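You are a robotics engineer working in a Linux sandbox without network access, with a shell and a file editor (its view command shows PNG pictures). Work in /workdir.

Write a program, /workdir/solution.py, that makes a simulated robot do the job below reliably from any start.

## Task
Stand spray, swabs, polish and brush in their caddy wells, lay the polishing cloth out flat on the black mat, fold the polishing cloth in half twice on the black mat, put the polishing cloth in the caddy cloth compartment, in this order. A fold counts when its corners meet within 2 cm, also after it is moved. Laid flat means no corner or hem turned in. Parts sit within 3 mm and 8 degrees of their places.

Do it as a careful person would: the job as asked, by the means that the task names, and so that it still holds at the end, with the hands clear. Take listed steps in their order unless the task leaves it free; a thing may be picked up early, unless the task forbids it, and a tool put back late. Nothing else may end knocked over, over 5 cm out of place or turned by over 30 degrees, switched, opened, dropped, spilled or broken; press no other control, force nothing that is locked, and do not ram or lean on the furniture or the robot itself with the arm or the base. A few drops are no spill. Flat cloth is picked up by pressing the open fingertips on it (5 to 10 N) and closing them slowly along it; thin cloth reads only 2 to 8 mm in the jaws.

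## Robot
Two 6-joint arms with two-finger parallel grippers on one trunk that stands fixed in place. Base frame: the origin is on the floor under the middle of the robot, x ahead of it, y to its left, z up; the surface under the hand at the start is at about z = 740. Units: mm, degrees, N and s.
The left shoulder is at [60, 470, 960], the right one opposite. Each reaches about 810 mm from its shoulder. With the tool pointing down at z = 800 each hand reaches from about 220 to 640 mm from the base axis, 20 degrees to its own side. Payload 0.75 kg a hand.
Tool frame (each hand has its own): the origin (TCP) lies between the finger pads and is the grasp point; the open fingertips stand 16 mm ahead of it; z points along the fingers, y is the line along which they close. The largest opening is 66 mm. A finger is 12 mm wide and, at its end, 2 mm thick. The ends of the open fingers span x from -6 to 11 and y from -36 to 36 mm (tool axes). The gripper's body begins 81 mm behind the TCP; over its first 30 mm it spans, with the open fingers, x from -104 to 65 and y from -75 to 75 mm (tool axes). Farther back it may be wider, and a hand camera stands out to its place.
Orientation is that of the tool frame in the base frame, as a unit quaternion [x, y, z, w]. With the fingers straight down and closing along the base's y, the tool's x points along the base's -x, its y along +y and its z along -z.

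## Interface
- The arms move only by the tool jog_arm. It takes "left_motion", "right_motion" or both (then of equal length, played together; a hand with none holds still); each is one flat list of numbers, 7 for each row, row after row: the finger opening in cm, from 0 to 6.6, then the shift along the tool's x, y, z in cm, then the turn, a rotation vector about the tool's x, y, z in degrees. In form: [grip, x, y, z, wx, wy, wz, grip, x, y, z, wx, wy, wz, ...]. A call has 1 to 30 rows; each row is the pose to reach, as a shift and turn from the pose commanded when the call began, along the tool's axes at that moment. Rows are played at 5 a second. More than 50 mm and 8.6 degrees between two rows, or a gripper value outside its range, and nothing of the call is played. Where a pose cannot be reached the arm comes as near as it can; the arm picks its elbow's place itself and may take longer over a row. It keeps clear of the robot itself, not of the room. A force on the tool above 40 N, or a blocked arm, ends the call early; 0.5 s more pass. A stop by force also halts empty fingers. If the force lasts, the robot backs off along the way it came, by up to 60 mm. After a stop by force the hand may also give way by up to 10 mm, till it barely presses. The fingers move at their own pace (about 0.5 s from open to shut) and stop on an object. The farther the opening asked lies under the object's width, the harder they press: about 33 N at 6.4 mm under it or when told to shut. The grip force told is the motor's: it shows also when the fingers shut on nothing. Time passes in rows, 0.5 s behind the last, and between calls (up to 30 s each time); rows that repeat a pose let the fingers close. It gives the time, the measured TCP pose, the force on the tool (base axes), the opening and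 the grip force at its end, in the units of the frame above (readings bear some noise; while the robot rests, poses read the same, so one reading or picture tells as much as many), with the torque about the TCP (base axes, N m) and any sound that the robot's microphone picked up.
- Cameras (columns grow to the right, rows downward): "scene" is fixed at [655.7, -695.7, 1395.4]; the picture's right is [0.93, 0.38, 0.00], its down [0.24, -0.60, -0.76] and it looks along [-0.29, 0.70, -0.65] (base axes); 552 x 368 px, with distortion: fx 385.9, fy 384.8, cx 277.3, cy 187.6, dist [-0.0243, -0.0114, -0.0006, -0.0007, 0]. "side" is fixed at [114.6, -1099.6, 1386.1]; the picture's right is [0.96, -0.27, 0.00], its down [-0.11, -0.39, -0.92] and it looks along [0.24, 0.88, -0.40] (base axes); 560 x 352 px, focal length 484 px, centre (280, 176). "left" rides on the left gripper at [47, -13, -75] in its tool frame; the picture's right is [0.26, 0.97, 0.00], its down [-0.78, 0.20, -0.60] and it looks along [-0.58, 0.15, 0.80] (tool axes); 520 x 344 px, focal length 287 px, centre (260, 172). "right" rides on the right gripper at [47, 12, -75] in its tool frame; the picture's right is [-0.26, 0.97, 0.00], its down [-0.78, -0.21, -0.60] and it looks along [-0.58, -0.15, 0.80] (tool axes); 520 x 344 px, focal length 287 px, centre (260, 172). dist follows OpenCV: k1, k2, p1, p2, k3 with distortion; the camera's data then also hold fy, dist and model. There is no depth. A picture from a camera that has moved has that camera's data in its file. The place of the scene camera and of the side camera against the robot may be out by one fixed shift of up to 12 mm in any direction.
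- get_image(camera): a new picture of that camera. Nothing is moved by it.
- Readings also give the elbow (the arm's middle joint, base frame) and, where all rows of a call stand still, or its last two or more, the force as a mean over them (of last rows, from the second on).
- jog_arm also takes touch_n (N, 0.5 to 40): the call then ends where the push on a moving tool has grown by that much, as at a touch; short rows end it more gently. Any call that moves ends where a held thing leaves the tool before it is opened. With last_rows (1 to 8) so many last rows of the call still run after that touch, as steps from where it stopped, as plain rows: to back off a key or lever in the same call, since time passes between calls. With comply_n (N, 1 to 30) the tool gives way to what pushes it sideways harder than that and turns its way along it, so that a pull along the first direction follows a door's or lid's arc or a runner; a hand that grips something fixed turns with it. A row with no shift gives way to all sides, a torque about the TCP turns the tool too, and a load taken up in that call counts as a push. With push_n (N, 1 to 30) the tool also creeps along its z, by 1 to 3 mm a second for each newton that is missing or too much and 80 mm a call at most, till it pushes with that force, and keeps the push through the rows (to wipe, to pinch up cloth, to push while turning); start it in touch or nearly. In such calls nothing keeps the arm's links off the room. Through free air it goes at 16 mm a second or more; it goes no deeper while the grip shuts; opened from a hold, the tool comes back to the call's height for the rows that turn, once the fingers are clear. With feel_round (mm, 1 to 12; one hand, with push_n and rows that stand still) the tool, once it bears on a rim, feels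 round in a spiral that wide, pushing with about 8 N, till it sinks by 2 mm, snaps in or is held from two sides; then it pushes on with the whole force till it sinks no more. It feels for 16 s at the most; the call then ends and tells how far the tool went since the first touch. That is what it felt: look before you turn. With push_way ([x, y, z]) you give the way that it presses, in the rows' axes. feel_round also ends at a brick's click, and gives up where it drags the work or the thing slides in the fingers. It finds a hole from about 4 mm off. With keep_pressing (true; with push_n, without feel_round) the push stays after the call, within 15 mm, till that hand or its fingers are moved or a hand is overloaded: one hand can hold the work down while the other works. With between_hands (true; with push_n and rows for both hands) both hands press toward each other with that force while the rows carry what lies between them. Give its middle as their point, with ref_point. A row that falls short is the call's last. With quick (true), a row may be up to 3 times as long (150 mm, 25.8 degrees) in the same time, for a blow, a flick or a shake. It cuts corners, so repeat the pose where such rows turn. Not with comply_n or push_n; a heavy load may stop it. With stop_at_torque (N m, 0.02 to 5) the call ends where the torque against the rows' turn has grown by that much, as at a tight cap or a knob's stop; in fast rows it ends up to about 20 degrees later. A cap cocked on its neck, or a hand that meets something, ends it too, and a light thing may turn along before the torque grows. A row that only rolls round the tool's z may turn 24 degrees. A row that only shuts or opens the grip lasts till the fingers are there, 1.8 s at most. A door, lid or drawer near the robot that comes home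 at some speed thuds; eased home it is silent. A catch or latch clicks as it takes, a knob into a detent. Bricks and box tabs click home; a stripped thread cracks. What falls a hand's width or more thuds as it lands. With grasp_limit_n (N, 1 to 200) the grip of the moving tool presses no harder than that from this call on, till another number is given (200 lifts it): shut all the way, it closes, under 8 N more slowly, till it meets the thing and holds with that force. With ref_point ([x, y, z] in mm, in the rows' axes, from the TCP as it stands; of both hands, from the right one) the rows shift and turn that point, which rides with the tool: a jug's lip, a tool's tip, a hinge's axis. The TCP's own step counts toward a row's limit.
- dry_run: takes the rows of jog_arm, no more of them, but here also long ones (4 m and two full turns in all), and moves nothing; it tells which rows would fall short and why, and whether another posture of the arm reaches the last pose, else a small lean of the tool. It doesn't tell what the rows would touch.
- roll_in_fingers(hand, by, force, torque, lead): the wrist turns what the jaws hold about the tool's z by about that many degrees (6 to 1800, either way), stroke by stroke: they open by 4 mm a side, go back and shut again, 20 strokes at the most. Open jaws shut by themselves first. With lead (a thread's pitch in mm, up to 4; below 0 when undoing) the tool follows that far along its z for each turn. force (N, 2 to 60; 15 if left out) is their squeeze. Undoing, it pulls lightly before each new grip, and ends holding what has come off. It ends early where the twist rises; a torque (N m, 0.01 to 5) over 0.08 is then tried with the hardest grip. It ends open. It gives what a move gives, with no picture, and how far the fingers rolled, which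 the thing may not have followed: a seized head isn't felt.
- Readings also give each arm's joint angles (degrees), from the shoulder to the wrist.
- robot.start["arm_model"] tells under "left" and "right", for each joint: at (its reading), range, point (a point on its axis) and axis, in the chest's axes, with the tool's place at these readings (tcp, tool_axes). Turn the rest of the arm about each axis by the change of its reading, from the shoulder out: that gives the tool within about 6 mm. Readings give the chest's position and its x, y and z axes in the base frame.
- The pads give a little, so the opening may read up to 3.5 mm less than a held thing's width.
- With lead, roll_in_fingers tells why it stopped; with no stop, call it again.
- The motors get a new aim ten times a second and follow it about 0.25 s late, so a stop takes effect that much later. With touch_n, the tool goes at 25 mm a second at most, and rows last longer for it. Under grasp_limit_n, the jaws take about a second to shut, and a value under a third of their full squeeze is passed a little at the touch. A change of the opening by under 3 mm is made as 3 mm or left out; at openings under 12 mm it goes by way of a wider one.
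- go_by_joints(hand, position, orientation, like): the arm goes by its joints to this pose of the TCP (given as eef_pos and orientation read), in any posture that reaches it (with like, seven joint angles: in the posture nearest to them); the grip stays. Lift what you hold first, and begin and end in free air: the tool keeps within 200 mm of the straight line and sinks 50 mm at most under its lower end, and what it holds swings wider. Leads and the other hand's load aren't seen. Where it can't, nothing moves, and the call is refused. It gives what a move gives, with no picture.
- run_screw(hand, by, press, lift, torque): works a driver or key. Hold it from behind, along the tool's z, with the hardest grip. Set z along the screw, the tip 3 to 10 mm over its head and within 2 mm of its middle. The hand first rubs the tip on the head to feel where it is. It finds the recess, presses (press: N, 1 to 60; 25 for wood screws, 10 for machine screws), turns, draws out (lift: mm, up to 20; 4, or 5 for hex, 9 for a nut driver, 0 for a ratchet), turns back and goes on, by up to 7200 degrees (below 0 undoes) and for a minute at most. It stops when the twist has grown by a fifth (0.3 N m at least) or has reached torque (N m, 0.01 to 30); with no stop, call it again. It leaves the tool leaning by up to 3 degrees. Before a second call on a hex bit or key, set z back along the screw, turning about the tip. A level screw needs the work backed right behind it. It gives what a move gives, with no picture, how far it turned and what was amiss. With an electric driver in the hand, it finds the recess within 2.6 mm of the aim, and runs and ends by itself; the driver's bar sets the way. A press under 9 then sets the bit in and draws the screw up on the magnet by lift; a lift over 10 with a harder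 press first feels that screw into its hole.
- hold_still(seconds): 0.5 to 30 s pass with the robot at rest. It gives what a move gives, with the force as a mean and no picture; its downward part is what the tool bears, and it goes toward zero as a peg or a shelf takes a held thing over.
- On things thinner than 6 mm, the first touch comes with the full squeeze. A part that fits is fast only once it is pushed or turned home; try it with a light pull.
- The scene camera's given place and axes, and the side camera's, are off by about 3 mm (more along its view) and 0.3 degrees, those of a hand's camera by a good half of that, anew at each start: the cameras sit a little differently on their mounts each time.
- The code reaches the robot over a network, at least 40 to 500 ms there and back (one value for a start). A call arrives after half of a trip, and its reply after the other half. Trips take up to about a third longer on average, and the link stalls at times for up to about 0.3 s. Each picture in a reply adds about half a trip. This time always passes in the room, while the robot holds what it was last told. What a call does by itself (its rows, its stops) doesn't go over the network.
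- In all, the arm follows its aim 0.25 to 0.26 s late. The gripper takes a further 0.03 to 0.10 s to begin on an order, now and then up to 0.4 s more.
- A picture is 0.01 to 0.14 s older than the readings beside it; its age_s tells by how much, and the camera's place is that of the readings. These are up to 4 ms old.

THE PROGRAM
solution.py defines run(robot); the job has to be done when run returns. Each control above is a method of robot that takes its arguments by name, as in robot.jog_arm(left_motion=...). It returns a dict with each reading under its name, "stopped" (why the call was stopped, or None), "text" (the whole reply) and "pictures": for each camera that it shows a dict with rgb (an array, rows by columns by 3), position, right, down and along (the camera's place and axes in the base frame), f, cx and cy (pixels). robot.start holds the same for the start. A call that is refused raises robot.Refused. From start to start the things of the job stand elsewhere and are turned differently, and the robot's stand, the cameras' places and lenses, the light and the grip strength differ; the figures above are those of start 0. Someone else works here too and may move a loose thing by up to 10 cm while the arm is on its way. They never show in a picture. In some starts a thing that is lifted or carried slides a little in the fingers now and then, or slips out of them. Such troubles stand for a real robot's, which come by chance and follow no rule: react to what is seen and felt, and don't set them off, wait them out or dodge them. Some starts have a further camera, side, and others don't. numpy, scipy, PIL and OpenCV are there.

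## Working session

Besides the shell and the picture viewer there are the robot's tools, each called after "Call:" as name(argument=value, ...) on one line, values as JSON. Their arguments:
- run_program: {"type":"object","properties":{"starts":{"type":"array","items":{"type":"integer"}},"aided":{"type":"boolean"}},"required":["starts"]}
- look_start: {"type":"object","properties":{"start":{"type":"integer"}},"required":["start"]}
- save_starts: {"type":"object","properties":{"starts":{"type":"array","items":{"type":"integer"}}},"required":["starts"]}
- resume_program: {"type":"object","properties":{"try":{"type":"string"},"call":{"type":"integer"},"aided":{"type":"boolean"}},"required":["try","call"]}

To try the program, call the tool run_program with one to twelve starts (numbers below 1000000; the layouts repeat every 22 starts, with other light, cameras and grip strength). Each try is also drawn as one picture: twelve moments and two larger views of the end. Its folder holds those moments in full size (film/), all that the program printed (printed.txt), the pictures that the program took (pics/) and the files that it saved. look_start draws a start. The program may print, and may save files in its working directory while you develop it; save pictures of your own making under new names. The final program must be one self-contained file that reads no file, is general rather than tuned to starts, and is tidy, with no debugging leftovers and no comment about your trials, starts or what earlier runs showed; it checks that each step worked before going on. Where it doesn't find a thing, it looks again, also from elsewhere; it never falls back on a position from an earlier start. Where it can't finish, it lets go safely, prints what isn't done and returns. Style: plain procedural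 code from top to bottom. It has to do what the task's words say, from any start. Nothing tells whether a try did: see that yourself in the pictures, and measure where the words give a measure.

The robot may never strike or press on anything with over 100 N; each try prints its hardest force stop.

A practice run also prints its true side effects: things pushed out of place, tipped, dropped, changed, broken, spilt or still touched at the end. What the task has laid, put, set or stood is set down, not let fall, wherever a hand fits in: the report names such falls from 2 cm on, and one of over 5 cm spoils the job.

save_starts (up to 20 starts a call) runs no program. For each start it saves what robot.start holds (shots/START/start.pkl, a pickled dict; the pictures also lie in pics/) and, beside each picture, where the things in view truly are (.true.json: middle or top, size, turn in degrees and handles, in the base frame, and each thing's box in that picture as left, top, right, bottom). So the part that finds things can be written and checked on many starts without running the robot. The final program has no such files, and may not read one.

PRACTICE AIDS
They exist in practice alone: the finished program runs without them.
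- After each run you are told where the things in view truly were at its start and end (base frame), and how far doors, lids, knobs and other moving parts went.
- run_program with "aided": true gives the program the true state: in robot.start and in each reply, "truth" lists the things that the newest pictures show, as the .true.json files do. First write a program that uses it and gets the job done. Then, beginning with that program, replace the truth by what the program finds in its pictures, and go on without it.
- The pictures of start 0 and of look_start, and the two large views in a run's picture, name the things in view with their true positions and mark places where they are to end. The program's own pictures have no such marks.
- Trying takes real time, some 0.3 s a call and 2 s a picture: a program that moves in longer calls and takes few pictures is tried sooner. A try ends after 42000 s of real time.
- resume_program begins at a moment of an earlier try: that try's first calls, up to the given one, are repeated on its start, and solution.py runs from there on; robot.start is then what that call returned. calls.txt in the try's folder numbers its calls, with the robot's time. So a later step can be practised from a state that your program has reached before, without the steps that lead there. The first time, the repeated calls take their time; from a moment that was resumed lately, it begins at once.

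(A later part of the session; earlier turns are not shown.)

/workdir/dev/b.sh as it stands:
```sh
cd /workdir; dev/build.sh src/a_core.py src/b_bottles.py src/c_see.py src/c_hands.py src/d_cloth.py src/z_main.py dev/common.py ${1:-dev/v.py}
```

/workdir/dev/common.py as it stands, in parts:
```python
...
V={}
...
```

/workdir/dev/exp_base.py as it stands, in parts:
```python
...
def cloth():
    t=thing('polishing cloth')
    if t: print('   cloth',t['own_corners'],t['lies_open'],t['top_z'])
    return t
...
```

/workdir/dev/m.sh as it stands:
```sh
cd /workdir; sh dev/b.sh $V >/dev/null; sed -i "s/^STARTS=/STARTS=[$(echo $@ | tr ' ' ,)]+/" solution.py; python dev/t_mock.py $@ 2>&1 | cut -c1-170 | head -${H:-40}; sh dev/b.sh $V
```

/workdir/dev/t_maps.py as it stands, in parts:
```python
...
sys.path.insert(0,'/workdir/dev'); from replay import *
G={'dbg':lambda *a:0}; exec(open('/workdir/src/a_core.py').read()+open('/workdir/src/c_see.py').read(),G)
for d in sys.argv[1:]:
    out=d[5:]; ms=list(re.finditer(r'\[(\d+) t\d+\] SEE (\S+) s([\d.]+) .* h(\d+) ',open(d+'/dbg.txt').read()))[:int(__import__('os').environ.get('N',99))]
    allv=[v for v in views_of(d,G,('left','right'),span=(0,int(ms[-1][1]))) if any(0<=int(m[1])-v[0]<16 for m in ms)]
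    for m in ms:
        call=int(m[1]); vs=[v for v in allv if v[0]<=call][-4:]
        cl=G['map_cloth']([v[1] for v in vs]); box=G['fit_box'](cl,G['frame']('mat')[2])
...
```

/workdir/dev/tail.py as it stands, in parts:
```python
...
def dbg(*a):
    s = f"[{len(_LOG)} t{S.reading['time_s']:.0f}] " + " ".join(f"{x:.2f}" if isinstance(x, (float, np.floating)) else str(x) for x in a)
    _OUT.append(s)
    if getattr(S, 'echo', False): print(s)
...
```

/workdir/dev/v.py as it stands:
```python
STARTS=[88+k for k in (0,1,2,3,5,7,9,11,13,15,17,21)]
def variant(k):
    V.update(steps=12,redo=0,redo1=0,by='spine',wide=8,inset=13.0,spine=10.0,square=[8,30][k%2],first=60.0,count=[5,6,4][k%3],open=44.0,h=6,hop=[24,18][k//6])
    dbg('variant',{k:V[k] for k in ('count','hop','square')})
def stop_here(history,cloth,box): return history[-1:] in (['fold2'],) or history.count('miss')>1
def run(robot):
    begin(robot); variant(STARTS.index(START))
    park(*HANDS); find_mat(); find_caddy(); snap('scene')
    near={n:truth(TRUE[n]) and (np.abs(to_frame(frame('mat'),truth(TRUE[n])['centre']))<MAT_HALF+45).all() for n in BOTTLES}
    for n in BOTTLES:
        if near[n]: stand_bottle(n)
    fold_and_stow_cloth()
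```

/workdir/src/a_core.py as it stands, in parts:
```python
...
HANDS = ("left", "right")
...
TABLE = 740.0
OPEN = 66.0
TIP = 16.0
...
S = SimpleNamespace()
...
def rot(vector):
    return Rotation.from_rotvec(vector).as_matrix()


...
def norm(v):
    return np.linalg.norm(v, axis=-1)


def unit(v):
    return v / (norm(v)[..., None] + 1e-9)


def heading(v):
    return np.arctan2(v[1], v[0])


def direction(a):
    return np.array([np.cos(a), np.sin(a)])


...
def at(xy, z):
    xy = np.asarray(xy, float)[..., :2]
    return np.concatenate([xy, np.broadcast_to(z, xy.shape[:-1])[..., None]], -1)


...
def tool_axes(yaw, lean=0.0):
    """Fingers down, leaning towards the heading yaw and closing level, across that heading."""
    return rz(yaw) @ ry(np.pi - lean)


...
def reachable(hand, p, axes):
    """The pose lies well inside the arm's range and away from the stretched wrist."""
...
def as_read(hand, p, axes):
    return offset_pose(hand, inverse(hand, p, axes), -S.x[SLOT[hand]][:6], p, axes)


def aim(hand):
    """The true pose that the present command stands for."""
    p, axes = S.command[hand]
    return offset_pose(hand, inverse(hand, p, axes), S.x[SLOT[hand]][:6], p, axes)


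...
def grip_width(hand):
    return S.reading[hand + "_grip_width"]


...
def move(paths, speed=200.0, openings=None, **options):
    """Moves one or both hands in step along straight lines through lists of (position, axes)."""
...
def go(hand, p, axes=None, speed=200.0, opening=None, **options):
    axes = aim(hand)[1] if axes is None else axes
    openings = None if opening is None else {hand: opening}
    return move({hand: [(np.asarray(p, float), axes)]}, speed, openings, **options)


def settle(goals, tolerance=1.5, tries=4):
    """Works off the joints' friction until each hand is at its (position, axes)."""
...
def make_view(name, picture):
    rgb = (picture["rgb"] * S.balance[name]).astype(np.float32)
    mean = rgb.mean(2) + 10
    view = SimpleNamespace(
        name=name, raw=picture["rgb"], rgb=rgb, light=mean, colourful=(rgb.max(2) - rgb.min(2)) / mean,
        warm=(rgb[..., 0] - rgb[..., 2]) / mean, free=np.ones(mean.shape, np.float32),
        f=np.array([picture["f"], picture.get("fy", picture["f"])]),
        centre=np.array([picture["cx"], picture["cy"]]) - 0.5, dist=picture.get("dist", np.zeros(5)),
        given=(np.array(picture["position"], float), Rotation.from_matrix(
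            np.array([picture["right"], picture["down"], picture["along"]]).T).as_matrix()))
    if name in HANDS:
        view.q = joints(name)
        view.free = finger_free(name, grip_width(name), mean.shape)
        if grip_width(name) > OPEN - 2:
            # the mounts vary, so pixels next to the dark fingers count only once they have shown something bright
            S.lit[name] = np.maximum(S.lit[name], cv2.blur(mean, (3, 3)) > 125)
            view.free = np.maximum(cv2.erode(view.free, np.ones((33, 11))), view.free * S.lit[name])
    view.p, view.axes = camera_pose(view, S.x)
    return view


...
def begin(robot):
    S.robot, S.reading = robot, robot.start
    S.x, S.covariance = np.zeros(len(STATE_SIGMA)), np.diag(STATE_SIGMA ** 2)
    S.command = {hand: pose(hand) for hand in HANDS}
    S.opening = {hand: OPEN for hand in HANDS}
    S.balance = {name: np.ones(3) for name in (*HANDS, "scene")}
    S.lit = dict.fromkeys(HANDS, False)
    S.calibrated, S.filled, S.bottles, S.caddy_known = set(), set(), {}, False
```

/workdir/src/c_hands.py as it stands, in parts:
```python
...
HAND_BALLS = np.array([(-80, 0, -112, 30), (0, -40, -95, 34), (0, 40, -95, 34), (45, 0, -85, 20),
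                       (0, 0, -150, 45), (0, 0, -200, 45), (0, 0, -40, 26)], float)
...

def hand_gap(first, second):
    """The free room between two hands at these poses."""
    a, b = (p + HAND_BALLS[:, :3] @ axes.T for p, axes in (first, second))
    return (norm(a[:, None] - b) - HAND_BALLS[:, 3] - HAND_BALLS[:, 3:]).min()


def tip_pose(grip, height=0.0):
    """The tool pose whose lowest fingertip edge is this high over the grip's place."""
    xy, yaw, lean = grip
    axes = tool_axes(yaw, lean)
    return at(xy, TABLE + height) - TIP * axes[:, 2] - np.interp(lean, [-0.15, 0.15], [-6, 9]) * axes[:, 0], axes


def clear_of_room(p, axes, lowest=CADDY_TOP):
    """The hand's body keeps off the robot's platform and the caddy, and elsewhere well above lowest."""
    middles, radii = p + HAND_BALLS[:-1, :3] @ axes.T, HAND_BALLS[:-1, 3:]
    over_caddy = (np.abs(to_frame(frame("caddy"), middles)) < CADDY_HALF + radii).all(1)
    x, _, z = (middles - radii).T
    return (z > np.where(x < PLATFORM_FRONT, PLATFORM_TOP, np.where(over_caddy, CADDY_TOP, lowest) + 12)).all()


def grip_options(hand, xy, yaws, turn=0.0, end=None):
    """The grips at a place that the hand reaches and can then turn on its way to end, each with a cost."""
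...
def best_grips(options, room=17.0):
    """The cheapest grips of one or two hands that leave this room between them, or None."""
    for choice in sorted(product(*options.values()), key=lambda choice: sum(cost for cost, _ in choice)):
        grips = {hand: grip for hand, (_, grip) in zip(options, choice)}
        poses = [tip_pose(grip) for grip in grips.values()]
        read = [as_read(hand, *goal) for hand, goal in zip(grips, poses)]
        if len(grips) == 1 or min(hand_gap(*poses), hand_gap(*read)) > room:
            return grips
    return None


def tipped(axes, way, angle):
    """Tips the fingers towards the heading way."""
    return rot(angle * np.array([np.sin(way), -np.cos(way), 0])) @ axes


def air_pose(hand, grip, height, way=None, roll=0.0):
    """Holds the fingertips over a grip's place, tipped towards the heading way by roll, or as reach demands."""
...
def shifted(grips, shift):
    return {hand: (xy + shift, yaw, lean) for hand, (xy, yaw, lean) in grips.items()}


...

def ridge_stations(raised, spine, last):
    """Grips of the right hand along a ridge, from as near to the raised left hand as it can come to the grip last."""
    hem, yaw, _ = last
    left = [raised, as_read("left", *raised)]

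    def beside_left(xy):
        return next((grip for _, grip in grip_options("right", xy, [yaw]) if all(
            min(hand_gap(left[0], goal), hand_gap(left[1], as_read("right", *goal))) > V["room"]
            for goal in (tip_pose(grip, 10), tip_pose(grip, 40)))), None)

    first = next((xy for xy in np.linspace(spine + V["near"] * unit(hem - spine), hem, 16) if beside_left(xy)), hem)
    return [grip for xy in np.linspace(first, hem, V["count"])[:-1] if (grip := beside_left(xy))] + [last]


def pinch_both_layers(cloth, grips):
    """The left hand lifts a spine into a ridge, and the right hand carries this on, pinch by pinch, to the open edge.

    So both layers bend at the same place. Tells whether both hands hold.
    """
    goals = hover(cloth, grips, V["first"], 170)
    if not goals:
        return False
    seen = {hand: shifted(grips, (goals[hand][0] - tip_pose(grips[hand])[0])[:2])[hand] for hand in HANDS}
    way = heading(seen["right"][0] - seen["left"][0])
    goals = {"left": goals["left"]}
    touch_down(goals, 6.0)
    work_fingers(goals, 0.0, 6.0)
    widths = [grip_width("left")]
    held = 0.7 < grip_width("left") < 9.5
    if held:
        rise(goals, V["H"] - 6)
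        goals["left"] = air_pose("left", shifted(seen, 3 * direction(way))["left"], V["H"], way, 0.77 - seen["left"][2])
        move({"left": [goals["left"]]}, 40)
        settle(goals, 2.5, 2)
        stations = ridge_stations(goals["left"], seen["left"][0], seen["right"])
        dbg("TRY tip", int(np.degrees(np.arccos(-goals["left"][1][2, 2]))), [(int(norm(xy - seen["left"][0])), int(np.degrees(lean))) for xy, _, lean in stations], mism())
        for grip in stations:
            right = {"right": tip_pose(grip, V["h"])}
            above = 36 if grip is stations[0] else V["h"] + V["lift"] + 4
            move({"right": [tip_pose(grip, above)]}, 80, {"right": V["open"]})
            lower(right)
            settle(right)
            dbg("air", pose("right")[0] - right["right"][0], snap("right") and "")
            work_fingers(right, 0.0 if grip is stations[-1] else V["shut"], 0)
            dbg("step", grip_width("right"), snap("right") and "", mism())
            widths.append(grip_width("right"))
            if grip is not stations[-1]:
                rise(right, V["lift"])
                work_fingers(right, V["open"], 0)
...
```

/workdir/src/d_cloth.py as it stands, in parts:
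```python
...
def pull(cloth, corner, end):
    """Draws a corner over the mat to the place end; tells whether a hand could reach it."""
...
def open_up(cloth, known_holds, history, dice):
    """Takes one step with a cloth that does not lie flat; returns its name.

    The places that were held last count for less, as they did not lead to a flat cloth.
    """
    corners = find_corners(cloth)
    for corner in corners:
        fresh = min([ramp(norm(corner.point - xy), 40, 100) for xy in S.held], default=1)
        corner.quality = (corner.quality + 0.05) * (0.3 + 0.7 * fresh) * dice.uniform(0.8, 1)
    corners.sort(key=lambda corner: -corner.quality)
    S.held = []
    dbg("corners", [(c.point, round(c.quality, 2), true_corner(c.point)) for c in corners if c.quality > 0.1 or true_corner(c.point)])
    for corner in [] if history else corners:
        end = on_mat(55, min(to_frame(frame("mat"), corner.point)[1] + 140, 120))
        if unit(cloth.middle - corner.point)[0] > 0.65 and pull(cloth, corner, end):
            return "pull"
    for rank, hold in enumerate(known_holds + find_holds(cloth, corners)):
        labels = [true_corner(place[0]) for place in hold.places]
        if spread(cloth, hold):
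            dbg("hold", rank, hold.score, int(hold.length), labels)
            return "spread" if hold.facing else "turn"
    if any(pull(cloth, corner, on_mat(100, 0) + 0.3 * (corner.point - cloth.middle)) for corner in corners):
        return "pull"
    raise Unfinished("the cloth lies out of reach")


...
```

View /workdir/view/a.png

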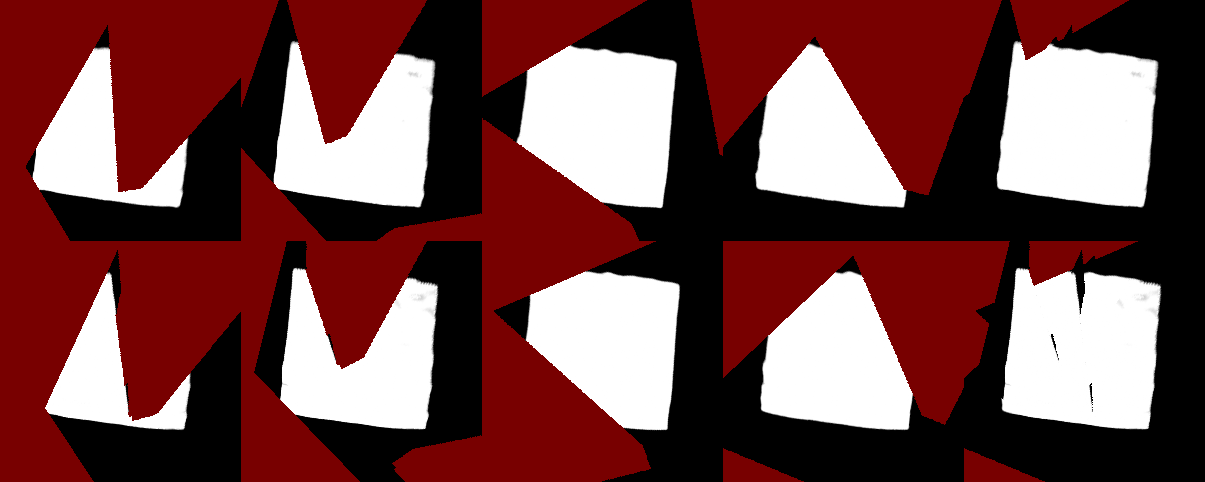

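```bash
cd /workdir; python - <<'EOF'
p='src/a_core.py'; s=open(p).read()
s=s.replace('''            # the mounts vary, so pixels next to the dark fingers count only once they have shown something bright
            S.lit[name] = np.maximum(S.lit[name], cv2.blur(mean, (3, 3)) > 125)
            view.free = np.maximum(cv2.erode(view.free, np.ones((33, 11))), view.free * S.lit[name])
''','''            # the mounts vary, so pixels next to the grey fingers count only once they have shown a colour
            S.lit[name] = np.maximum(S.lit[name], view.free * (view.colourful > 0.45) * (mean > 100))
            view.free = np.maximum(cv2.erode(view.free, np.ones((33, 11))), cv2.erode(S.lit[name], np.ones((3, 3))))
''').replace("grip_width(name) > OPEN - 2","grip_width(name) > OPEN - 1").replace("dict.fromkeys(HANDS, False)","dict.fromkeys(HANDS, 0)")
open(p,'w').write(s)
p='dev/t_maps.py'; s=open(p).read()
s=s.replace("int(m[1])-v[0]<16","int(m[1])-v[0]<36").replace("vs=[v for v in allv if v[0]<=call][-4:]","vs=[v for v in allv if v[0]<=call]; n=max(k for k in (4,8,12) if len(vs)>=k and vs[-1][0]-vs[-k][0]<k*2.5+1 or k==4); vs=vs[-n:]; out+=f' n{n}'")
open(p,'w').write(s)
EOF
N=5 python dev/t_maps.py runs/038_start{109,88} runs/035_start{36,41,43} runs/036_start86 2>&1 | sed 's/\[(.*)\]//' | cut -c1-260
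```

```text
038_start109 n4 | - 0.30>0.30 h38>40 u0 n4 | pull 0.54>0.54 h22>23 u0 n8 | spread 0.89>0.95 h125>5 u0 n8 | draw 0.91>0.98 h144>5 u0 n4 | turn 0.87>0.89 h50>4 u9
038_start88 n4 | - 0.30>0.30 h54>53 u0 n4 | pull 0.60>0.61 h27>27 u0 n4 | spread 0.90>0.90 h9>10 u0 n8 | draw 0.98>0.98 h3>3 u0 n8 | iron 0.97>0.96 h4>4 u0
035_start36 n4 | - 0.30>0.30 h50>50 u0 n4 | pull 0.53>0.54 h22>22 u0 n4 | spread 0.96>0.96 h3>4 u0 n8 | draw 0.98>0.98 h4>5 u0 n8 | draw 0.99>0.99 h2>4 u0
035_start41 n4 | - 0.34>0.34 h40>40 u0 n4 | pull 0.46>0.46 h14>18 u0 n4 | spread 0.84>0.84 h13>12 u0 n8 | draw 0.97>0.97 h6>6 u0 n4 | spread 0.55>0.55 h2>3 u0
035_start43 n4 | - 0.30>0.30 h39>40 u0 n4 | pull 0.57>0.57 h16>16 u0 n4 | spread 0.98>0.97 h3>4 u6 n8 | draw 1.00>0.99 h3>4 u0 n8 | iron 1.00>0.99 h3>4 u0
036_start86 n4 | - 0.31>0.31 h38>38 u0 n4 | pull 0.56>0.56 h20>19 u0 n4 | spread 0.88>0.87 h13>13 u0 n8 | draw 0.96>0.95 h5>6 u0 n4 | turn 0.90>0.90 h5>5 u4
```

```bash
cd /workdir; python - <<'EOF'
p='src/d_cloth.py'; s=open(p).read()
s=s.replace('''        if unit(cloth.middle - corner.point)[0] > 0.65 and pull(cloth, corner, end):''','''        inward = cloth.middle - corner.point
        if inward[0] > max(0.65 * norm(inward), 55) and pull(cloth, corner, end):''')
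open(p,'w').write(s)
p='dev/v.py'; s=open(p).read()
s='''STARTS=[110+k for k in (0,1,2,4,6,8,10,11,12,16,18,5)]
def variant(k):
    V.update(steps=9,redo=0,redo1=0,by='spine',wide=8,inset=11.0,spine=7.0,square=30,first=[35.0,60.0][k%2],H=[28,18][k%2],count=[3,4][k//2%2],
             open=40.0,h=[12,9,15][k//4],lift=[8,5,12][k//4],near=40,room=22,shut=3.0)
    dbg('variant',{k:V[k] for k in ('first','count','h','lift')})
def stop_here(history,cloth,box): return history[-1:] in (['fold2'],['miss'])
'''+s[s.index('def run'):]
open(p,'w').write(s)
EOF
cat dev/t_mock.py | head -40; H=60 sh dev/m.sh 11 3 2 5
```

```text
"""offline check of the cloth stage: perfect arms, drawn pictures, scripted cloth"""
exec(open('dev/mock.py').read())
import cv2,time,traceback
OUT={}
for s,n,lo,edge,*_ in pickle.load(open('view/corners.pkl','rb')): OUT.setdefault(int(s),[]).append(edge)
CAM={'left':([47,-13,-75],[0.26,0.97,0],[-0.78,0.2,-0.6],[-0.58,0.15,0.8]),'right':([47,12,-75],[-0.26,0.97,0],[-0.78,-0.21,-0.6],[-0.58,-0.15,0.8])}
for st in [int(a) for a in sys.argv[1:]] or [0,2,3,9,11,17,20]:
    os.getcwd=lambda:f'start{st}'
    G={}; exec(compile(open('/workdir/solution.py').read(),'sol','exec'),G); m,T=setup(G,st); S=G['S']; print('==',st); t0=time.time()
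    W={'poly':OUT.get(st,OUT[0])[0]}
    def fm(): t=T['black mat']; S.x[30:33]=[*t['top'][:2],np.radians(t['yaw']+90)]; S.x[33:36]=[*G['from_frame'](S.x[30:33],(0,345)),S.x[32]]
    def get_image(camera):
        pic=dict(m.start['pictures'][camera])
        if camera in CAM:
            p,a=m.P[camera]; pic.update(position=p+a@CAM[camera][0],**{k:a@v for k,v in zip(('right','down','along'),CAM[camera][1:])})
        v=G['make_view'](camera,pic); im=np.full(pic['rgb'].shape,70,np.uint8); poly=W['poly']
        poly=np.concatenate([np.linspace(a,b,8) for a,b in zip(poly,np.roll(poly,-1,0))])
        cv2.fillPoly(im,[np.int32(G['project'](v,G['at'](poly,742)).clip(-5000,5000)*16)],(110,180,240),shift=4); pic['rgb']=im
        return {'pictures':{camera:pic}}
    m.get_image=get_image
    def rect(xy,yaw,d,w): return G['from_frame'](np.r_[xy,yaw],[(0,-w/2),(d,-w/2),(d,w/2),(0,w/2)])
    def hook(name,after):
        f=G[name]
        def g(*a,**k):
            r=f(*a,**k); after(r,*a); return r
        G[name]=g
    def laid(r,grips,ends,way,path,*a):
        mid=np.mean([e[0] for e in ends.values()],0); L=path[0][0]
        print('   laid',L,{h:(np.round(g[0]),np.round(np.degrees(g[1:]))) for h,g in grips.items()})
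        W['poly']=rect(mid-6*G['direction'](way),way,*(((272,296) if len(G['_OUT'])%2 else (286,296)) if L>300 else (149,149) if len(ends)==1 or np.linalg.norm(ends['left'][0]-ends['right'][0])<200 else (149,297)))
    hook('drag_lay',laid)
    hook('stow',lambda r,*a:(print('   stow',r,[o for o in G['_OUT'] if 'route' in o][-1][8:]),W.update(poly=rect(G['from_frame'](S.x[33:36],(-75,-40)),S.x[35],150,150))))
    hook('pull',lambda r,*a:r and (print('   pull'),W.update(poly=OUT.get(st,OUT[0])[1])))
    hook('draw_flat',lambda r,*a:r and (print('   draw',G['_OUT'][-4][-150:] if 0 else [o for o in G['_OUT'] if 'draw_flat' in o][-1].replace('array','')[10:]),W.update(poly=rect(G['on_mat'](25,15),S.x[32],297,297))))
    G.update(calibrate=lambda v:v,find_mat=fm,tcloth=lambda:0,truth=lambda n:None,mism=lambda *a:'',local=lambda *a:'',find_caddy=lambda:0,stand_bottle=lambda n:0,checkpoint=lambda *a,**k:0)
    m.r['text']=''
    try: G['_run'](m)
    except Exception as e: print('  EXC',repr(e),[f.lineno for f in traceback.extract_tb(e.__traceback__)])
    print('   t',int(m.r['time_s']),'calls',m.n,'cpu',int(time.time()-t0)); open('view/mock.txt','w').write('\n'.join(G['_OUT']))
if os.environ.get('SHOW'):
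== 11
   pull
   laid 360 {'left': (array([320.,  30.]), array([-91.,   0.])), 'right': (array([ 341., -248.]), array([101.,   0.]))}
   draw raw_flat 65.78 {'left': (([-30. , 134.3]), ([65.9, -2.5])), 'right': (([ -14. , -134.3]), ([65.5, -4. ]))}
   laid 205 {'left': (array([438.,  75.]), array([-93.,   0.])), 'right': (array([ 422., -211.]), array([87.,  0.]))}
  call 127 ['hands close 18'] [1846, 1771, 1674, 1295, 1235, 1199, 232, 208]
  call 128 ['hands close 14'] [1846, 1771, 1674, 1295, 1235, 1199, 232, 208]
  call 129 ['hands close 12'] [1846, 1771, 1674, 1295, 1235, 1199, 232, 208]
  call 130 ['hands close 10'] [1846, 1771, 1674, 1295, 1235, 1199, 232, 208]
  call 133 ['hands close 12', 'hands close 16'] [1846, 1771, 1674, 1300, 1243, 232, 208]
   laid 190 {'left': (array([344., -54.]), array([-32.,  24.])), 'right': (array([ 455., -124.]), array([-32.,   0.]))}
   t 268 calls 173 cpu 5
== 3
   pull
   laid 360 {'left': (array([306.,  28.]), array([-62.,   0.])), 'right': (array([ 483., -176.]), array([143.,   0.]))}
   draw raw_flat 65.72 {'left': (([-14., 134.]), ([65.6,  6.8])), 'right': (([ -14., -134.]), ([65.3,  4.8]))}
   laid 205 {'left': (array([442., 123.]), array([-85.,   0.])), 'right': (array([ 467., -162.]), array([95.,  0.]))}
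  call 138 ['hands close 16'] [1846, 1771, 1674, 1295, 1235, 1199, 232, 208]
  call 139 ['hands close 14'] [1846, 1771, 1674, 1295, 1235, 1199, 232, 208]
  call 140 ['hands close 12'] [1846, 1771, 1674, 1295, 1235, 1199, 232, 208]
  call 141 ['hands close 10'] [1846, 1771, 1674, 1295, 1235, 1199, 232, 208]
   laid 190 {'left': (array([353., -26.]), array([-24.,  24.])), 'right': (array([473., -80.]), array([-24.,   0.]))}
   t 293 calls 184 cpu 6
== 2
   pull
   laid 360 {'left': (array([353.,   9.]), array([-85.,   0.])), 'right': (array([ 433., -257.]), array([114.,   0.]))}
   draw raw_flat 65.69 {'left': (([-94. , 134.1]), ([65.8, -5.9])), 'right': (([ -14. , -134.1]), ([64.9, -7.8]))}
   laid 205 {'left': (array([471.,  39.]), array([-96.,   8.])), 'right': (array([ 441., -246.]), array([84.,  0.]))}
  call 133 ['hands close 18'] [1846, 1771, 1674, 1295, 1235, 1199, 232, 208]
  call 134 ['hands close 14'] [1846, 1771, 1674, 1295, 1235, 1199, 232, 208]
  call 135 ['hands close 12'] [1846, 1771, 1674, 1295, 1235, 1199, 232, 208]
  call 136 ['hands close 10'] [1846, 1771, 1674, 1295, 1235, 1199, 232, 208]
  call 139 ['hands close 12', 'hands close 16'] [1846, 1771, 1674, 1300, 1243, 232, 208]
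   laid 190 {'left': (array([355., -83.]), array([-36.,  24.])), 'right': (array([ 463., -160.]), array([-36.,   0.]))}
   t 288 calls 186 cpu 5
== 5
   pull
   laid 360 {'left': (array([257.,  31.]), array([-78.,   0.])), 'right': (array([ 338., -233.]), array([118.,   0.]))}
   laid 360 {'left': (array([539.,  97.]), array([-92.,  12.])), 'right': (array([ 529., -186.]), array([87.,  0.]))}
   laid 360 {'left': (array([267.,  67.]), array([-83.,   0.])), 'right': (array([ 297., -194.]), array([97.,  0.]))}
   laid 205 {'left': (array([420., 105.]), array([-83.,   0.])), 'right': (array([ 453., -179.]), array([97.,  0.]))}
  call 185 ['hands close 18'] [1846, 1771, 1674, 1295, 1235, 1199, 232, 208]
  call 186 ['hands close 14'] [1846, 1771, 1674, 1295, 1235, 1199, 232, 208]
  call 187 ['hands close 12'] [1846, 1771, 1674, 1295, 1235, 1199, 232, 208]
  call 188 ['hands close 10'] [1846, 1771, 1674, 1295, 1235, 1199, 232, 208]
   laid 190 {'left': (array([329., -13.]), array([-31.,  24.])), 'right': (array([441., -82.]), array([-31.,   0.]))}
   t 382 calls 238 cpu 6
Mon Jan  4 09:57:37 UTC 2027
```

```bash
cd /workdir; grep "TRY" view/mock.txt; sed -n '1295p;1300p' solution.py; grep -n "hands close" dev/mock.py | cut -c1-200
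```

```text
[0 t316] TRY tip 35 [(70, -28), (90, -20), (111, 0), (131, 0)] 
[0 t349] TRY walk [3.5, 3.5, 3.5, 3.5, 3.5] 
    touch_down(goals, 6.0)
        rise(goals, V["H"] - 6)
24:                if G['hand_gap'](*s.P.values())<19: warn.add('hands close %d'%(G['hand_gap'](*s.P.values())//2*2))
```

```bash
cd /workdir; python - <<'EOF'
p='src/c_hands.py'; s=open(p).read()
a=s.index('def ridge_stations'); b=s.index('def pinch_both_layers')
s=s[:a]+'''def plan_ridge(first, last):
    """The left hand's pose over its grip first that lets the right hand come nearest, and that one's grips up to last."""
    (spine, left_yaw, _), (hem, yaw, _) = first, last
    way = at(unit(hem - spine), 0)
    tip = at(spine, TABLE + V["H"]) + 3 * way
    leaned = [rot(roll * way) @ tipped(tool_axes(left_yaw), heading(way), angle)
              for roll, angle in product((0, 0.15, -0.15, 0.3), np.arange(0.8, 0.2, -0.04))]
    raised = [(tip - TIP * axes[:, 2], axes) for axes in leaned]
    raised = [goal for goal in raised if reachable("left", *goal) and clear_of_room(*goal, TABLE)]

    def beside(lefts, xy):
        return next(((left, grip) for (_, grip), left in product(grip_options("right", xy, [yaw]), lefts)
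                     if room_between({"left": left, "right": tip_pose(grip, V["h"] + V["lift"])}) > V["room"]), None)

    for xy in np.linspace(spine + V["near"] * way[:2], hem, 16):
        if choice := beside(raised, xy):
            return choice[0], [found[1] for xy in np.linspace(xy, hem, V["count"])[:-1] if (found := beside(choice[:1], xy))] + [last]
    return tip_pose(first, V["H"]), [last]


'''+s[b:]
s=s.replace('''    way = heading(seen["right"][0] - seen["left"][0])
    goals = {"left": goals["left"]}
''','''    raised, stations = plan_ridge(*seen.values())
    go("right", aim("right")[0] + 25 * at(unit(seen["right"][0] - seen["left"][0]), -0.6))
    goals = {"left": goals["left"]}
''')
s=s.replace('''        goals["left"] = air_pose("left", shifted(seen, 3 * direction(way))["left"], V["H"], way, 0.77 - seen["left"][2])
        move({"left": [goals["left"]]}, 40)
        settle(goals, 2.5, 2)
        stations = ridge_stations(goals["left"], seen["left"][0], seen["right"])
''','''        goals["left"] = raised
        go("left", *raised, 40)
        settle(goals, 2.5, 2)
''')
s=s.replace('''            above = 36 if grip is stations[0] else V["h"] + V["lift"] + 4
            move({"right": [tip_pose(grip, above)]}, 80, {"right": V["open"]})
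''','''            go("right", *tip_pose(grip, V["h"] + V["lift"] + 2), 80, V["open"])
''')
s=s.replace('''def hand_gap(first, second):
    """The free room between two hands at these poses."""
    a, b = (p + HAND_BALLS[:, :3] @ axes.T for p, axes in (first, second))
    return (norm(a[:, None] - b) - HAND_BALLS[:, 3] - HAND_BALLS[:, 3:]).min()
''','''def hand_gap(first, second):
    a, b = (p + HAND_BALLS[:, :3] @ axes.T for p, axes in (first, second))
    return (norm(a[:, None] - b) - HAND_BALLS[:, 3] - HAND_BALLS[:, 3:]).min()


def room_between(goals):
    """The free room between the hands at their (position, axes), both truly and as the robot reads them."""
    return min(hand_gap(*goals.values()), hand_gap(*(as_read(hand, *goal) for hand, goal in goals.items())))
''')
s=s.replace('''        poses = [tip_pose(grip) for grip in grips.values()]
        read = [as_read(hand, *goal) for hand, goal in zip(grips, poses)]
        if len(grips) == 1 or min(hand_gap(*poses), hand_gap(*read)) > room:
''','''        if len(grips) == 1 or room_between({hand: tip_pose(grip) for hand, grip in grips.items()}) > room:
''')
open(p,'w').write(s)
EOF
for s in 11 3 2 5 12; do H=60 sh dev/m.sh $s | grep -vE "laid|pull|draw|UTC"; grep "TRY tip" view/mock.txt; done
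```

```text
== 11
   t 268 calls 172 cpu 5
[0 t211] TRY tip 41 [(39, -24), (85, 0), (131, 0)] 
== 3
   t 292 calls 183 cpu 5
[0 t235] TRY tip 41 [(39, -28), (85, 0), (131, 0)] 
== 2
   t 279 calls 178 cpu 5
[0 t223] TRY tip 45 [(39, -20), (85, 0), (131, 0)] 
== 5
   t 372 calls 230 cpu 7
[0 t316] TRY tip 37 [(46, -28), (88, 0), (131, 0)] 
== 12
   t 281 calls 178 cpu 5
[0 t224] TRY tip 43 [(39, -24), (85, 0), (131, 0)] 
```

Call:
run_program(starts=[110,111,112,114,116,118,120,121,122,126,128,115], aided=true)

```text
start 110: the program ran to its end; ended at 498 s after 381 calls; force stops 0; side effects: none; picture: runs/039_start110/film.png
truly, at the start (base frame, mm): spray bottle middle [293.0, 143.0, 791.0], turned 93.0 degrees; swab tube middle [340.0, 249.0, 781.0], turned -36.0 degrees; polish bottle middle [308.0, 427.0, 777.0], turned 44.0 degrees; lens brush middle [363.0, 410.0, 780.0], turned -122.0 degrees; polishing cloth middle [544.0, -66.0, 756.0], its own corners [[564.0, 45.0, 741.0], [556.0, -48.0, 741.0], [621.0, -171.0, 745.0], [433.0, -35.0, 741.0]], 31% lying open; black mat top [479.0, -76.0, 740.0], turned -93.0 degrees; caddy cloth compartment top [495.0, 229.0, 744.0], turned -93.0 degrees; disc care caddy middle [497.0, 269.0, 753.0], turned -93.0 degrees
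truly, at the end (base frame, mm): spray bottle middle [576.0, 364.0, 795.0], turned 145.0 degrees; swab tube middle [340.0, 249.0, 781.0], turned -36.0 degrees; polish bottle middle [308.0, 427.0, 777.0], turned 44.0 degrees; lens brush middle [363.0, 410.0, 780.0], turned -122.0 degrees; polishing cloth middle [365.0, -51.0, 744.0], its own corners [[318.0, -137.0, 742.0], [309.0, -131.0, 749.0], [299.0, -127.0, 744.0], [302.0, -131.0, 741.0]], 27% lying open; black mat top [479.0, -76.0, 740.0], turned -93.0 degrees; caddy cloth compartment top [495.0, 229.0, 744.0], turned -93.0 degrees; disc care caddy middle [497.0, 269.0, 753.0], turned -93.0 degrees

start 111: the program ran to its end; ended at 540 s after 380 calls; force stops 0; side effects: none; picture: runs/039_start111/film.png
truly, at the start (base frame, mm): spray bottle middle [348.0, 228.0, 791.0], turned -140.0 degrees; swab tube middle [366.0, 93.0, 781.0], turned 29.0 degrees; polish bottle middle [323.0, 313.0, 777.0], turned 102.0 degrees; lens brush middle [309.0, 402.0, 780.0], turned -59.0 degrees; polishing cloth middle [595.0, -124.0, 753.0], its own corners [[610.0, -9.0, 741.0], [605.0, -108.0, 741.0], [635.0, -265.0, 741.0], [472.0, -119.0, 741.0]], 35% lying open; black mat top [494.0, -73.0, 740.0], turned -94.0 degrees; caddy cloth compartment top [515.0, 232.0, 744.0], turned -94.0 degrees; disc care caddy middle [517.0, 271.0, 753.0], turned -94.0 degrees
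truly, at the end (base frame, mm): spray bottle middle [348.0, 228.0, 791.0], turned -140.0 degrees; swab tube middle [548.0, 370.0, 785.0], turned 77.0 degrees; polish bottle middle [323.0, 313.0, 777.0], turned 102.0 degrees; lens brush middle [309.0, 402.0, 780.0], turned -59.0 degrees; polishing cloth middle [392.0, -77.0, 744.0], its own corners [[533.0, -10.0, 741.0], [361.0, -224.0, 745.0], [350.0, -232.0, 742.0], [532.0, -8.0, 741.0]], 48% lying open; black mat top [494.0, -73.0, 740.0], turned -94.0 degrees; caddy cloth compartment top [515.0, 232.0, 744.0], turned -94.0 degrees; disc care caddy middle [517.0, 271.0, 753.0], turned -94.0 degrees

start 112: the program ran to its end; ended at 671 s after 418 calls; force stops 0; side effects: none; picture: runs/039_start112/film.png
truly, at the start (base frame, mm): spray bottle middle [320.0, 141.0, 791.0], turned 13.0 degrees; swab tube middle [345.0, 429.0, 781.0], turned -164.0 degrees; polish bottle middle [362.0, 231.0, 777.0], turned -114.0 degrees; lens brush middle [348.0, 370.0, 780.0], turned -121.0 degrees; polishing cloth middle [557.0, -151.0, 754.0], its own corners [[552.0, -34.0, 741.0], [571.0, -123.0, 742.0], [655.0, -274.0, 741.0], [438.0, -162.0, 741.0]], 34% lying open; black mat top [496.0, -124.0, 740.0], turned -96.0 degrees; caddy cloth compartment top [527.0, 180.0, 744.0], turned -96.0 degrees; disc care caddy middle [531.0, 220.0, 753.0], turned -96.0 degrees
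truly, at the end (base frame, mm): spray bottle middle [320.0, 141.0, 791.0], turned 13.0 degrees; swab tube middle [345.0, 429.0, 781.0], turned -164.0 degrees; polish bottle middle [362.0, 231.0, 777.0], turned -114.0 degrees; lens brush middle [348.0, 370.0, 780.0], turned -121.0 degrees; polishing cloth middle [508.0, -121.0, 742.0], its own corners [[425.0, 35.0, 741.0], [404.0, -256.0, 741.0], [640.0, -274.0, 741.0], [646.0, 16.0, 746.0]], 88% lying open; caddy cloth compartment top [527.0, 180.0, 744.0], turned -96.0 degrees; disc care caddy middle [531.0, 220.0, 753.0], turned -96.0 degrees
)
<run_path>.Unfinished: the cloth is not folded and stowed

start 114: the program ran to its end; ended at 566 s after 386 calls; force stops 0; side effects: none; picture: runs/039_start114/film.png
truly, at the start (base frame, mm): spray bottle middle [294.0, 294.0, 791.0], turned 152.0 degrees; swab tube middle [308.0, 6.0, 781.0], turned 15.0 degrees; polish bottle middle [260.0, 459.0, 777.0], turned 154.0 degrees; lens brush middle [265.0, 347.0, 780.0], turned -115.0 degrees; polishing cloth middle [503.0, -26.0, 754.0], its own corners [[482.0, 83.0, 741.0], [496.0, -14.0, 742.0], [603.0, -148.0, 741.0], [393.0, -39.0, 743.0]], 34% lying open; black mat top [486.0, -12.0, 740.0], turned -83.0 degrees; caddy cloth compartment top [449.0, 292.0, 744.0], turned -83.0 degrees; disc care caddy middle [444.0, 331.0, 753.0], turned -83.0 degrees
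truly, at the end (base frame, mm): spray bottle middle [294.0, 294.0, 791.0], turned 152.0 degrees; swab tube middle [457.0, 433.0, 785.0], turned 84.0 degrees; polish bottle middle [260.0, 459.0, 777.0], turned 154.0 degrees; lens brush middle [265.0, 347.0, 780.0], turned -115.0 degrees; polishing cloth middle [392.0, -39.0, 745.0], its own corners [[513.0, 32.0, 741.0], [325.0, -151.0, 746.0], [411.0, -191.0, 741.0], [506.0, 77.0, 748.0]], 48% lying open; black mat top [486.0, -12.0, 740.0], turned -83.0 degrees; caddy cloth compartment top [449.0, 292.0, 744.0], turned -83.0 degrees; disc care caddy middle [444.0, 331.0, 753.0], turned -83.0 degrees

start 116: the program ran to its end; ended at 502 s after 382 calls; force stops 0; side effects: none; picture: runs/039_start116/film.png
truly, at the start (base frame, mm): spray bottle middle [367.0, 272.0, 791.0], turned 123.0 degrees; swab tube middle [382.0, -24.0, 781.0], turned 102.0 degrees; polish bottle middle [323.0, 417.0, 777.0], turned 171.0 degrees; lens brush middle [326.0, 362.0, 780.0], turned -81.0 degrees; polishing cloth middle [568.0, -113.0, 754.0], its own corners [[542.0, -11.0, 741.0], [581.0, -83.0, 741.0], [677.0, -224.0, 741.0], [455.0, -142.0, 741.0]], 35% lying open; black mat top [498.0, -100.0, 740.0], turned -94.0 degrees; caddy cloth compartment top [517.0, 205.0, 744.0], turned -94.0 degrees; disc care caddy middle [519.0, 244.0, 753.0], turned -94.0 degrees
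truly, at the end (base frame, mm): spray bottle middle [367.0, 272.0, 791.0], turned 123.0 degrees; swab tube middle [549.0, 342.0, 785.0], turned 155.0 degrees; polish bottle middle [323.0, 417.0, 777.0], turned 171.0 degrees; lens brush middle [326.0, 362.0, 780.0], turned -81.0 degrees; polishing cloth middle [386.0, -50.0, 744.0], its own corners [[342.0, -136.0, 743.0], [337.0, -135.0, 749.0], [322.0, -128.0, 742.0], [323.0, -128.0, 741.0]], 27% lying open; black mat top [498.0, -100.0, 740.0], turned -94.0 degrees; caddy cloth compartment top [517.0, 205.0, 744.0], turned -94.0 degrees; disc care caddy middle [519.0, 244.0, 753.0], turned -94.0 degrees

start 118: the program ran to its end; ended at 679 s after 380 calls; force stops 0; side effects: none; picture: runs/039_start118/film.png
truly, at the start (base frame, mm): spray bottle middle [331.0, 79.0, 791.0], turned 134.0 degrees; swab tube middle [369.0, 365.0, 781.0], turned -70.0 degrees; polish bottle middle [374.0, 301.0, 777.0], turned 165.0 degrees; lens brush middle [312.0, 407.0, 780.0], turned -84.0 degrees; polishing cloth middle [509.0, -42.0, 755.0], its own corners [[483.0, 60.0, 743.0], [514.0, -13.0, 741.0], [611.0, -158.0, 741.0], [397.0, -59.0, 743.0]], 33% lying open; black mat top [491.0, -1.0, 740.0], turned -93.0 degrees; caddy cloth compartment top [509.0, 304.0, 744.0], turned -93.0 degrees; disc care caddy middle [512.0, 344.0, 753.0], turned -93.0 degrees
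truly, at the end (base frame, mm): spray bottle middle [592.0, 438.0, 795.0], turned -172.0 degrees; swab tube middle [369.0, 365.0, 781.0], turned -70.0 degrees; polish bottle middle [374.0, 301.0, 777.0], turned 165.0 degrees; lens brush middle [312.0, 407.0, 780.0], turned -84.0 degrees; polishing cloth middle [377.0, -42.0, 745.0], its own corners [[346.0, -137.0, 742.0], [295.0, -88.0, 744.0], [302.0, -116.0, 744.0], [303.0, -112.0, 743.0]], 28% lying open; black mat top [491.0, -1.0, 740.0], turned -93.0 degrees; caddy cloth compartment top [509.0, 304.0, 744.0], turned -93.0 degrees; disc care caddy middle [512.0, 344.0, 753.0], turned -93.0 degrees

start 120: the program ran to its end; ended at 780 s after 462 calls; force stops 0; side effects: none; picture: runs/039_start120/film.png
truly, at the start (base frame, mm): spray bottle middle [405.0, 45.0, 791.0], turned -75.0 degrees; swab tube middle [369.0, -42.0, 781.0], turned -133.0 degrees; polish bottle middle [325.0, 430.0, 777.0], turned -161.0 degrees; lens brush middle [437.0, 420.0, 780.0], turned -86.0 degrees; polishing cloth middle [497.0, -122.0, 755.0], its own corners [[472.0, -15.0, 741.0], [507.0, -93.0, 741.0], [601.0, -238.0, 741.0], [385.0, -130.0, 741.0]], 34% lying open; black mat top [438.0, -108.0, 740.0], turned -96.0 degrees; caddy cloth compartment top [471.0, 196.0, 744.0], turned -96.0 degrees; disc care caddy middle [475.0, 235.0, 753.0], turned -96.0 degrees
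truly, at the end (base frame, mm): spray bottle middle [560.0, 326.0, 795.0], turned -25.0 degrees; swab tube middle [510.0, 331.0, 785.0], turned -81.0 degrees; polish bottle middle [325.0, 430.0, 777.0], turned -161.0 degrees; lens brush middle [437.0, 420.0, 780.0], turned -86.0 degrees; polishing cloth middle [368.0, -93.0, 744.0], its own corners [[505.0, -13.0, 744.0], [336.0, -248.0, 744.0], [330.0, -250.0, 741.0], [503.0, -12.0, 741.0]], 47% lying open; black mat top [438.0, -108.0, 740.0], turned -96.0 degrees; caddy cloth compartment top [471.0, 196.0, 744.0], turned -96.0 degrees; disc care caddy middle [475.0, 235.0, 753.0], turned -96.0 degrees

start 121: the program ran to its end; ended at 625 s after 333 calls; force stops 0; side effects: none; picture: runs/039_start121/film.png
truly, at the start (base frame, mm): spray bottle middle [332.0, 174.0, 791.0], turned 32.0 degrees; swab tube middle [333.0, 430.0, 781.0], turned -113.0 degrees; polish bottle middle [333.0, 301.0, 777.0], turned -166.0 degrees; lens brush middle [298.0, 376.0, 780.0], turned -84.0 degrees; polishing cloth middle [520.0, -191.0, 753.0], its own corners [[526.0, -79.0, 741.0], [533.0, -176.0, 741.0], [574.0, -352.0, 741.0], [392.0, -190.0, 741.0]], 37% lying open; black mat top [471.0, -85.0, 740.0], turned -93.0 degrees; caddy cloth compartment top [489.0, 220.0, 744.0], turned -93.0 degrees; disc care caddy middle [491.0, 260.0, 753.0], turned -93.0 degrees
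truly, at the end (base frame, mm): spray bottle middle [332.0, 174.0, 791.0], turned 32.0 degrees; swab tube middle [333.0, 430.0, 781.0], turned -113.0 degrees; polish bottle middle [333.0, 301.0, 777.0], turned -166.0 degrees; lens brush middle [298.0, 376.0, 780.0], turned -84.0 degrees; polishing cloth middle [388.0, -87.0, 746.0], its own corners [[521.0, -58.0, 741.0], [306.0, -178.0, 745.0], [385.0, -232.0, 741.0], [523.0, -17.0, 744.0]], 45% lying open; black mat top [471.0, -85.0, 740.0], turned -93.0 degrees; caddy cloth compartment top [489.0, 220.0, 744.0], turned -93.0 degrees; disc care caddy middle [491.0, 260.0, 753.0], turned -93.0 degrees

start 122: the program ran to its end; ended at 573 s after 389 calls; force stops 0; side effects: none; picture: runs/039_start122/film.png
truly, at the start (base frame, mm): spray bottle middle [338.0, 296.0, 791.0], turned -32.0 degrees; swab tube middle [366.0, -94.0, 781.0], turned -118.0 degrees; polish bottle middle [346.0, 166.0, 777.0], turned 159.0 degrees; lens brush middle [361.0, 237.0, 780.0], turned -106.0 degrees; polishing cloth middle [467.0, -124.0, 755.0], its own corners [[441.0, -14.0, 741.0], [472.0, -101.0, 741.0], [580.0, -206.0, 741.0], [351.0, -170.0, 741.0]], 32% lying open; black mat top [471.0, -124.0, 740.0], turned -97.0 degrees; caddy cloth compartment top [508.0, 180.0, 744.0], turned -97.0 degrees; disc care caddy middle [512.0, 219.0, 753.0], turned -97.0 degrees
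truly, at the end (base frame, mm): spray bottle middle [338.0, 296.0, 791.0], turned -32.0 degrees; swab tube middle [548.0, 315.0, 785.0], turned -64.0 degrees; polish bottle middle [346.0, 166.0, 777.0], turned 159.0 degrees; lens brush middle [361.0, 237.0, 780.0], turned -106.0 degrees; polishing cloth middle [366.0, -44.0, 744.0], its own corners [[311.0, -121.0, 741.0], [310.0, -126.0, 754.0], [302.0, -123.0, 744.0], [301.0, -118.0, 743.0]], 27% lying open; black mat top [471.0, -124.0, 740.0], turned -97.0 degrees; caddy cloth compartment top [508.0, 180.0, 744.0], turned -97.0 degrees; disc care caddy middle [512.0, 219.0, 753.0], turned -97.0 degrees

start 126: the program ran to its end; ended at 662 s after 376 calls; force stops 0; side effects: none; picture: runs/039_start126/film.png
truly, at the start (base frame, mm): spray bottle middle [330.0, 233.0, 791.0], turned 69.0 degrees; swab tube middle [329.0, 68.0, 781.0], turned -58.0 degrees; polish bottle middle [317.0, 324.0, 777.0], turned 139.0 degrees; lens brush middle [268.0, 302.0, 780.0], turned -93.0 degrees; polishing cloth middle [500.0, -26.0, 756.0], its own corners [[456.0, 73.0, 741.0], [500.0, -6.0, 741.0], [612.0, -134.0, 741.0], [393.0, -34.0, 741.0]], 33% lying open; black mat top [504.0, -48.0, 740.0], turned -87.0 degrees; caddy cloth compartment top [487.0, 257.0, 744.0], turned -87.0 degrees; disc care caddy middle [485.0, 297.0, 753.0], turned -87.0 degrees
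truly, at the end (base frame, mm): spray bottle middle [330.0, 233.0, 791.0], turned 69.0 degrees; swab tube middle [503.0, 397.0, 785.0], turned 2.0 degrees; polish bottle middle [317.0, 324.0, 777.0], turned 139.0 degrees; lens brush middle [268.0, 302.0, 780.0], turned -93.0 degrees; polishing cloth middle [403.0, -56.0, 746.0], its own corners [[525.0, 5.0, 741.0], [317.0, -142.0, 747.0], [419.0, -205.0, 742.0], [518.0, 46.0, 745.0]], 44% lying open; black mat top [504.0, -48.0, 740.0], turned -87.0 degrees; caddy cloth compartment top [487.0, 257.0, 744.0], turned -87.0 degrees; disc care caddy middle [485.0, 296.0, 753.0], turned -87.0 degrees

start 128: the program ran to its end; ended at 520 s after 397 calls; force stops 0; side effects: none; picture: runs/039_start128/film.png
truly, at the start (base frame, mm): spray bottle middle [337.0, 455.0, 791.0], turned 153.0 degrees; swab tube middle [315.0, 227.0, 781.0], turned 14.0 degrees; polish bottle middle [321.0, -3.0, 777.0], turned -7.0 degrees; lens brush middle [319.0, 308.0, 780.0], turned -78.0 degrees; polishing cloth middle [571.0, -34.0, 754.0], its own corners [[547.0, 79.0, 741.0], [579.0, -8.0, 741.0], [673.0, -156.0, 741.0], [459.0, -45.0, 744.0]], 36% lying open; black mat top [486.0, -63.0, 740.0], turned -90.0 degrees; caddy cloth compartment top [488.0, 243.0, 744.0], turned -90.0 degrees; disc care caddy middle [488.0, 282.0, 753.0], turned -90.0 degrees
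truly, at the end (base frame, mm): spray bottle middle [337.0, 455.0, 791.0], turned 153.0 degrees; swab tube middle [315.0, 227.0, 781.0], turned 14.0 degrees; polish bottle middle [465.0, 382.0, 781.0], turned 54.0 degrees; lens brush middle [319.0, 308.0, 780.0], turned -78.0 degrees; polishing cloth middle [365.0, -47.0, 744.0], its own corners [[306.0, -124.0, 741.0], [305.0, -131.0, 747.0], [298.0, -122.0, 745.0], [298.0, -121.0, 744.0]], 27% lying open; black mat top [486.0, -63.0, 740.0], turned -90.0 degrees; caddy cloth compartment top [488.0, 243.0, 744.0], turned -90.0 degrees; disc care caddy middle [488.0, 282.0, 753.0], turned -90.0 degrees

start 115: the program ran to its end; ended at 706 s after 436 calls; force stops 0; side effects: none; picture: runs/039_start115/film.png
truly, at the start (base frame, mm): spray bottle middle [334.0, 16.0, 791.0], turned 15.0 degrees; swab tube middle [288.0, 275.0, 781.0], turned -70.0 degrees; polish bottle middle [366.0, 105.0, 777.0], turned 125.0 degrees; lens brush middle [316.0, 476.0, 780.0], turned -75.0 degrees; polishing cloth middle [453.0, -148.0, 754.0], its own corners [[407.0, -35.0, 741.0], [458.0, -112.0, 741.0], [595.0, -231.0, 741.0], [347.0, -209.0, 741.0]], 36% lying open; black mat top [413.0, -41.0, 740.0], turned -92.0 degrees; caddy cloth compartment top [422.0, 264.0, 744.0], turned -92.0 degrees; disc care caddy middle [423.0, 304.0, 753.0], turned -92.0 degrees
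truly, at the end (base frame, mm): spray bottle middle [501.0, 402.0, 795.0], turned 73.0 degrees; swab tube middle [288.0, 275.0, 781.0], turned -70.0 degrees; polish bottle middle [403.0, 404.0, 781.0], turned 173.0 degrees; lens brush middle [316.0, 476.0, 780.0], turned -75.0 degrees; polishing cloth middle [351.0, -53.0, 743.0], its own corners [[295.0, -133.0, 741.0], [288.0, -131.0, 751.0], [284.0, -128.0, 746.0], [284.0, -130.0, 742.0]], 26% lying open; black mat top [413.0, -41.0, 740.0], turned -92.0 degrees; caddy cloth compartment top [422.0, 264.0, 744.0], turned -92.0 degrees; disc care caddy middle [424.0, 304.0, 753.0], turned -92.0 degrees
```

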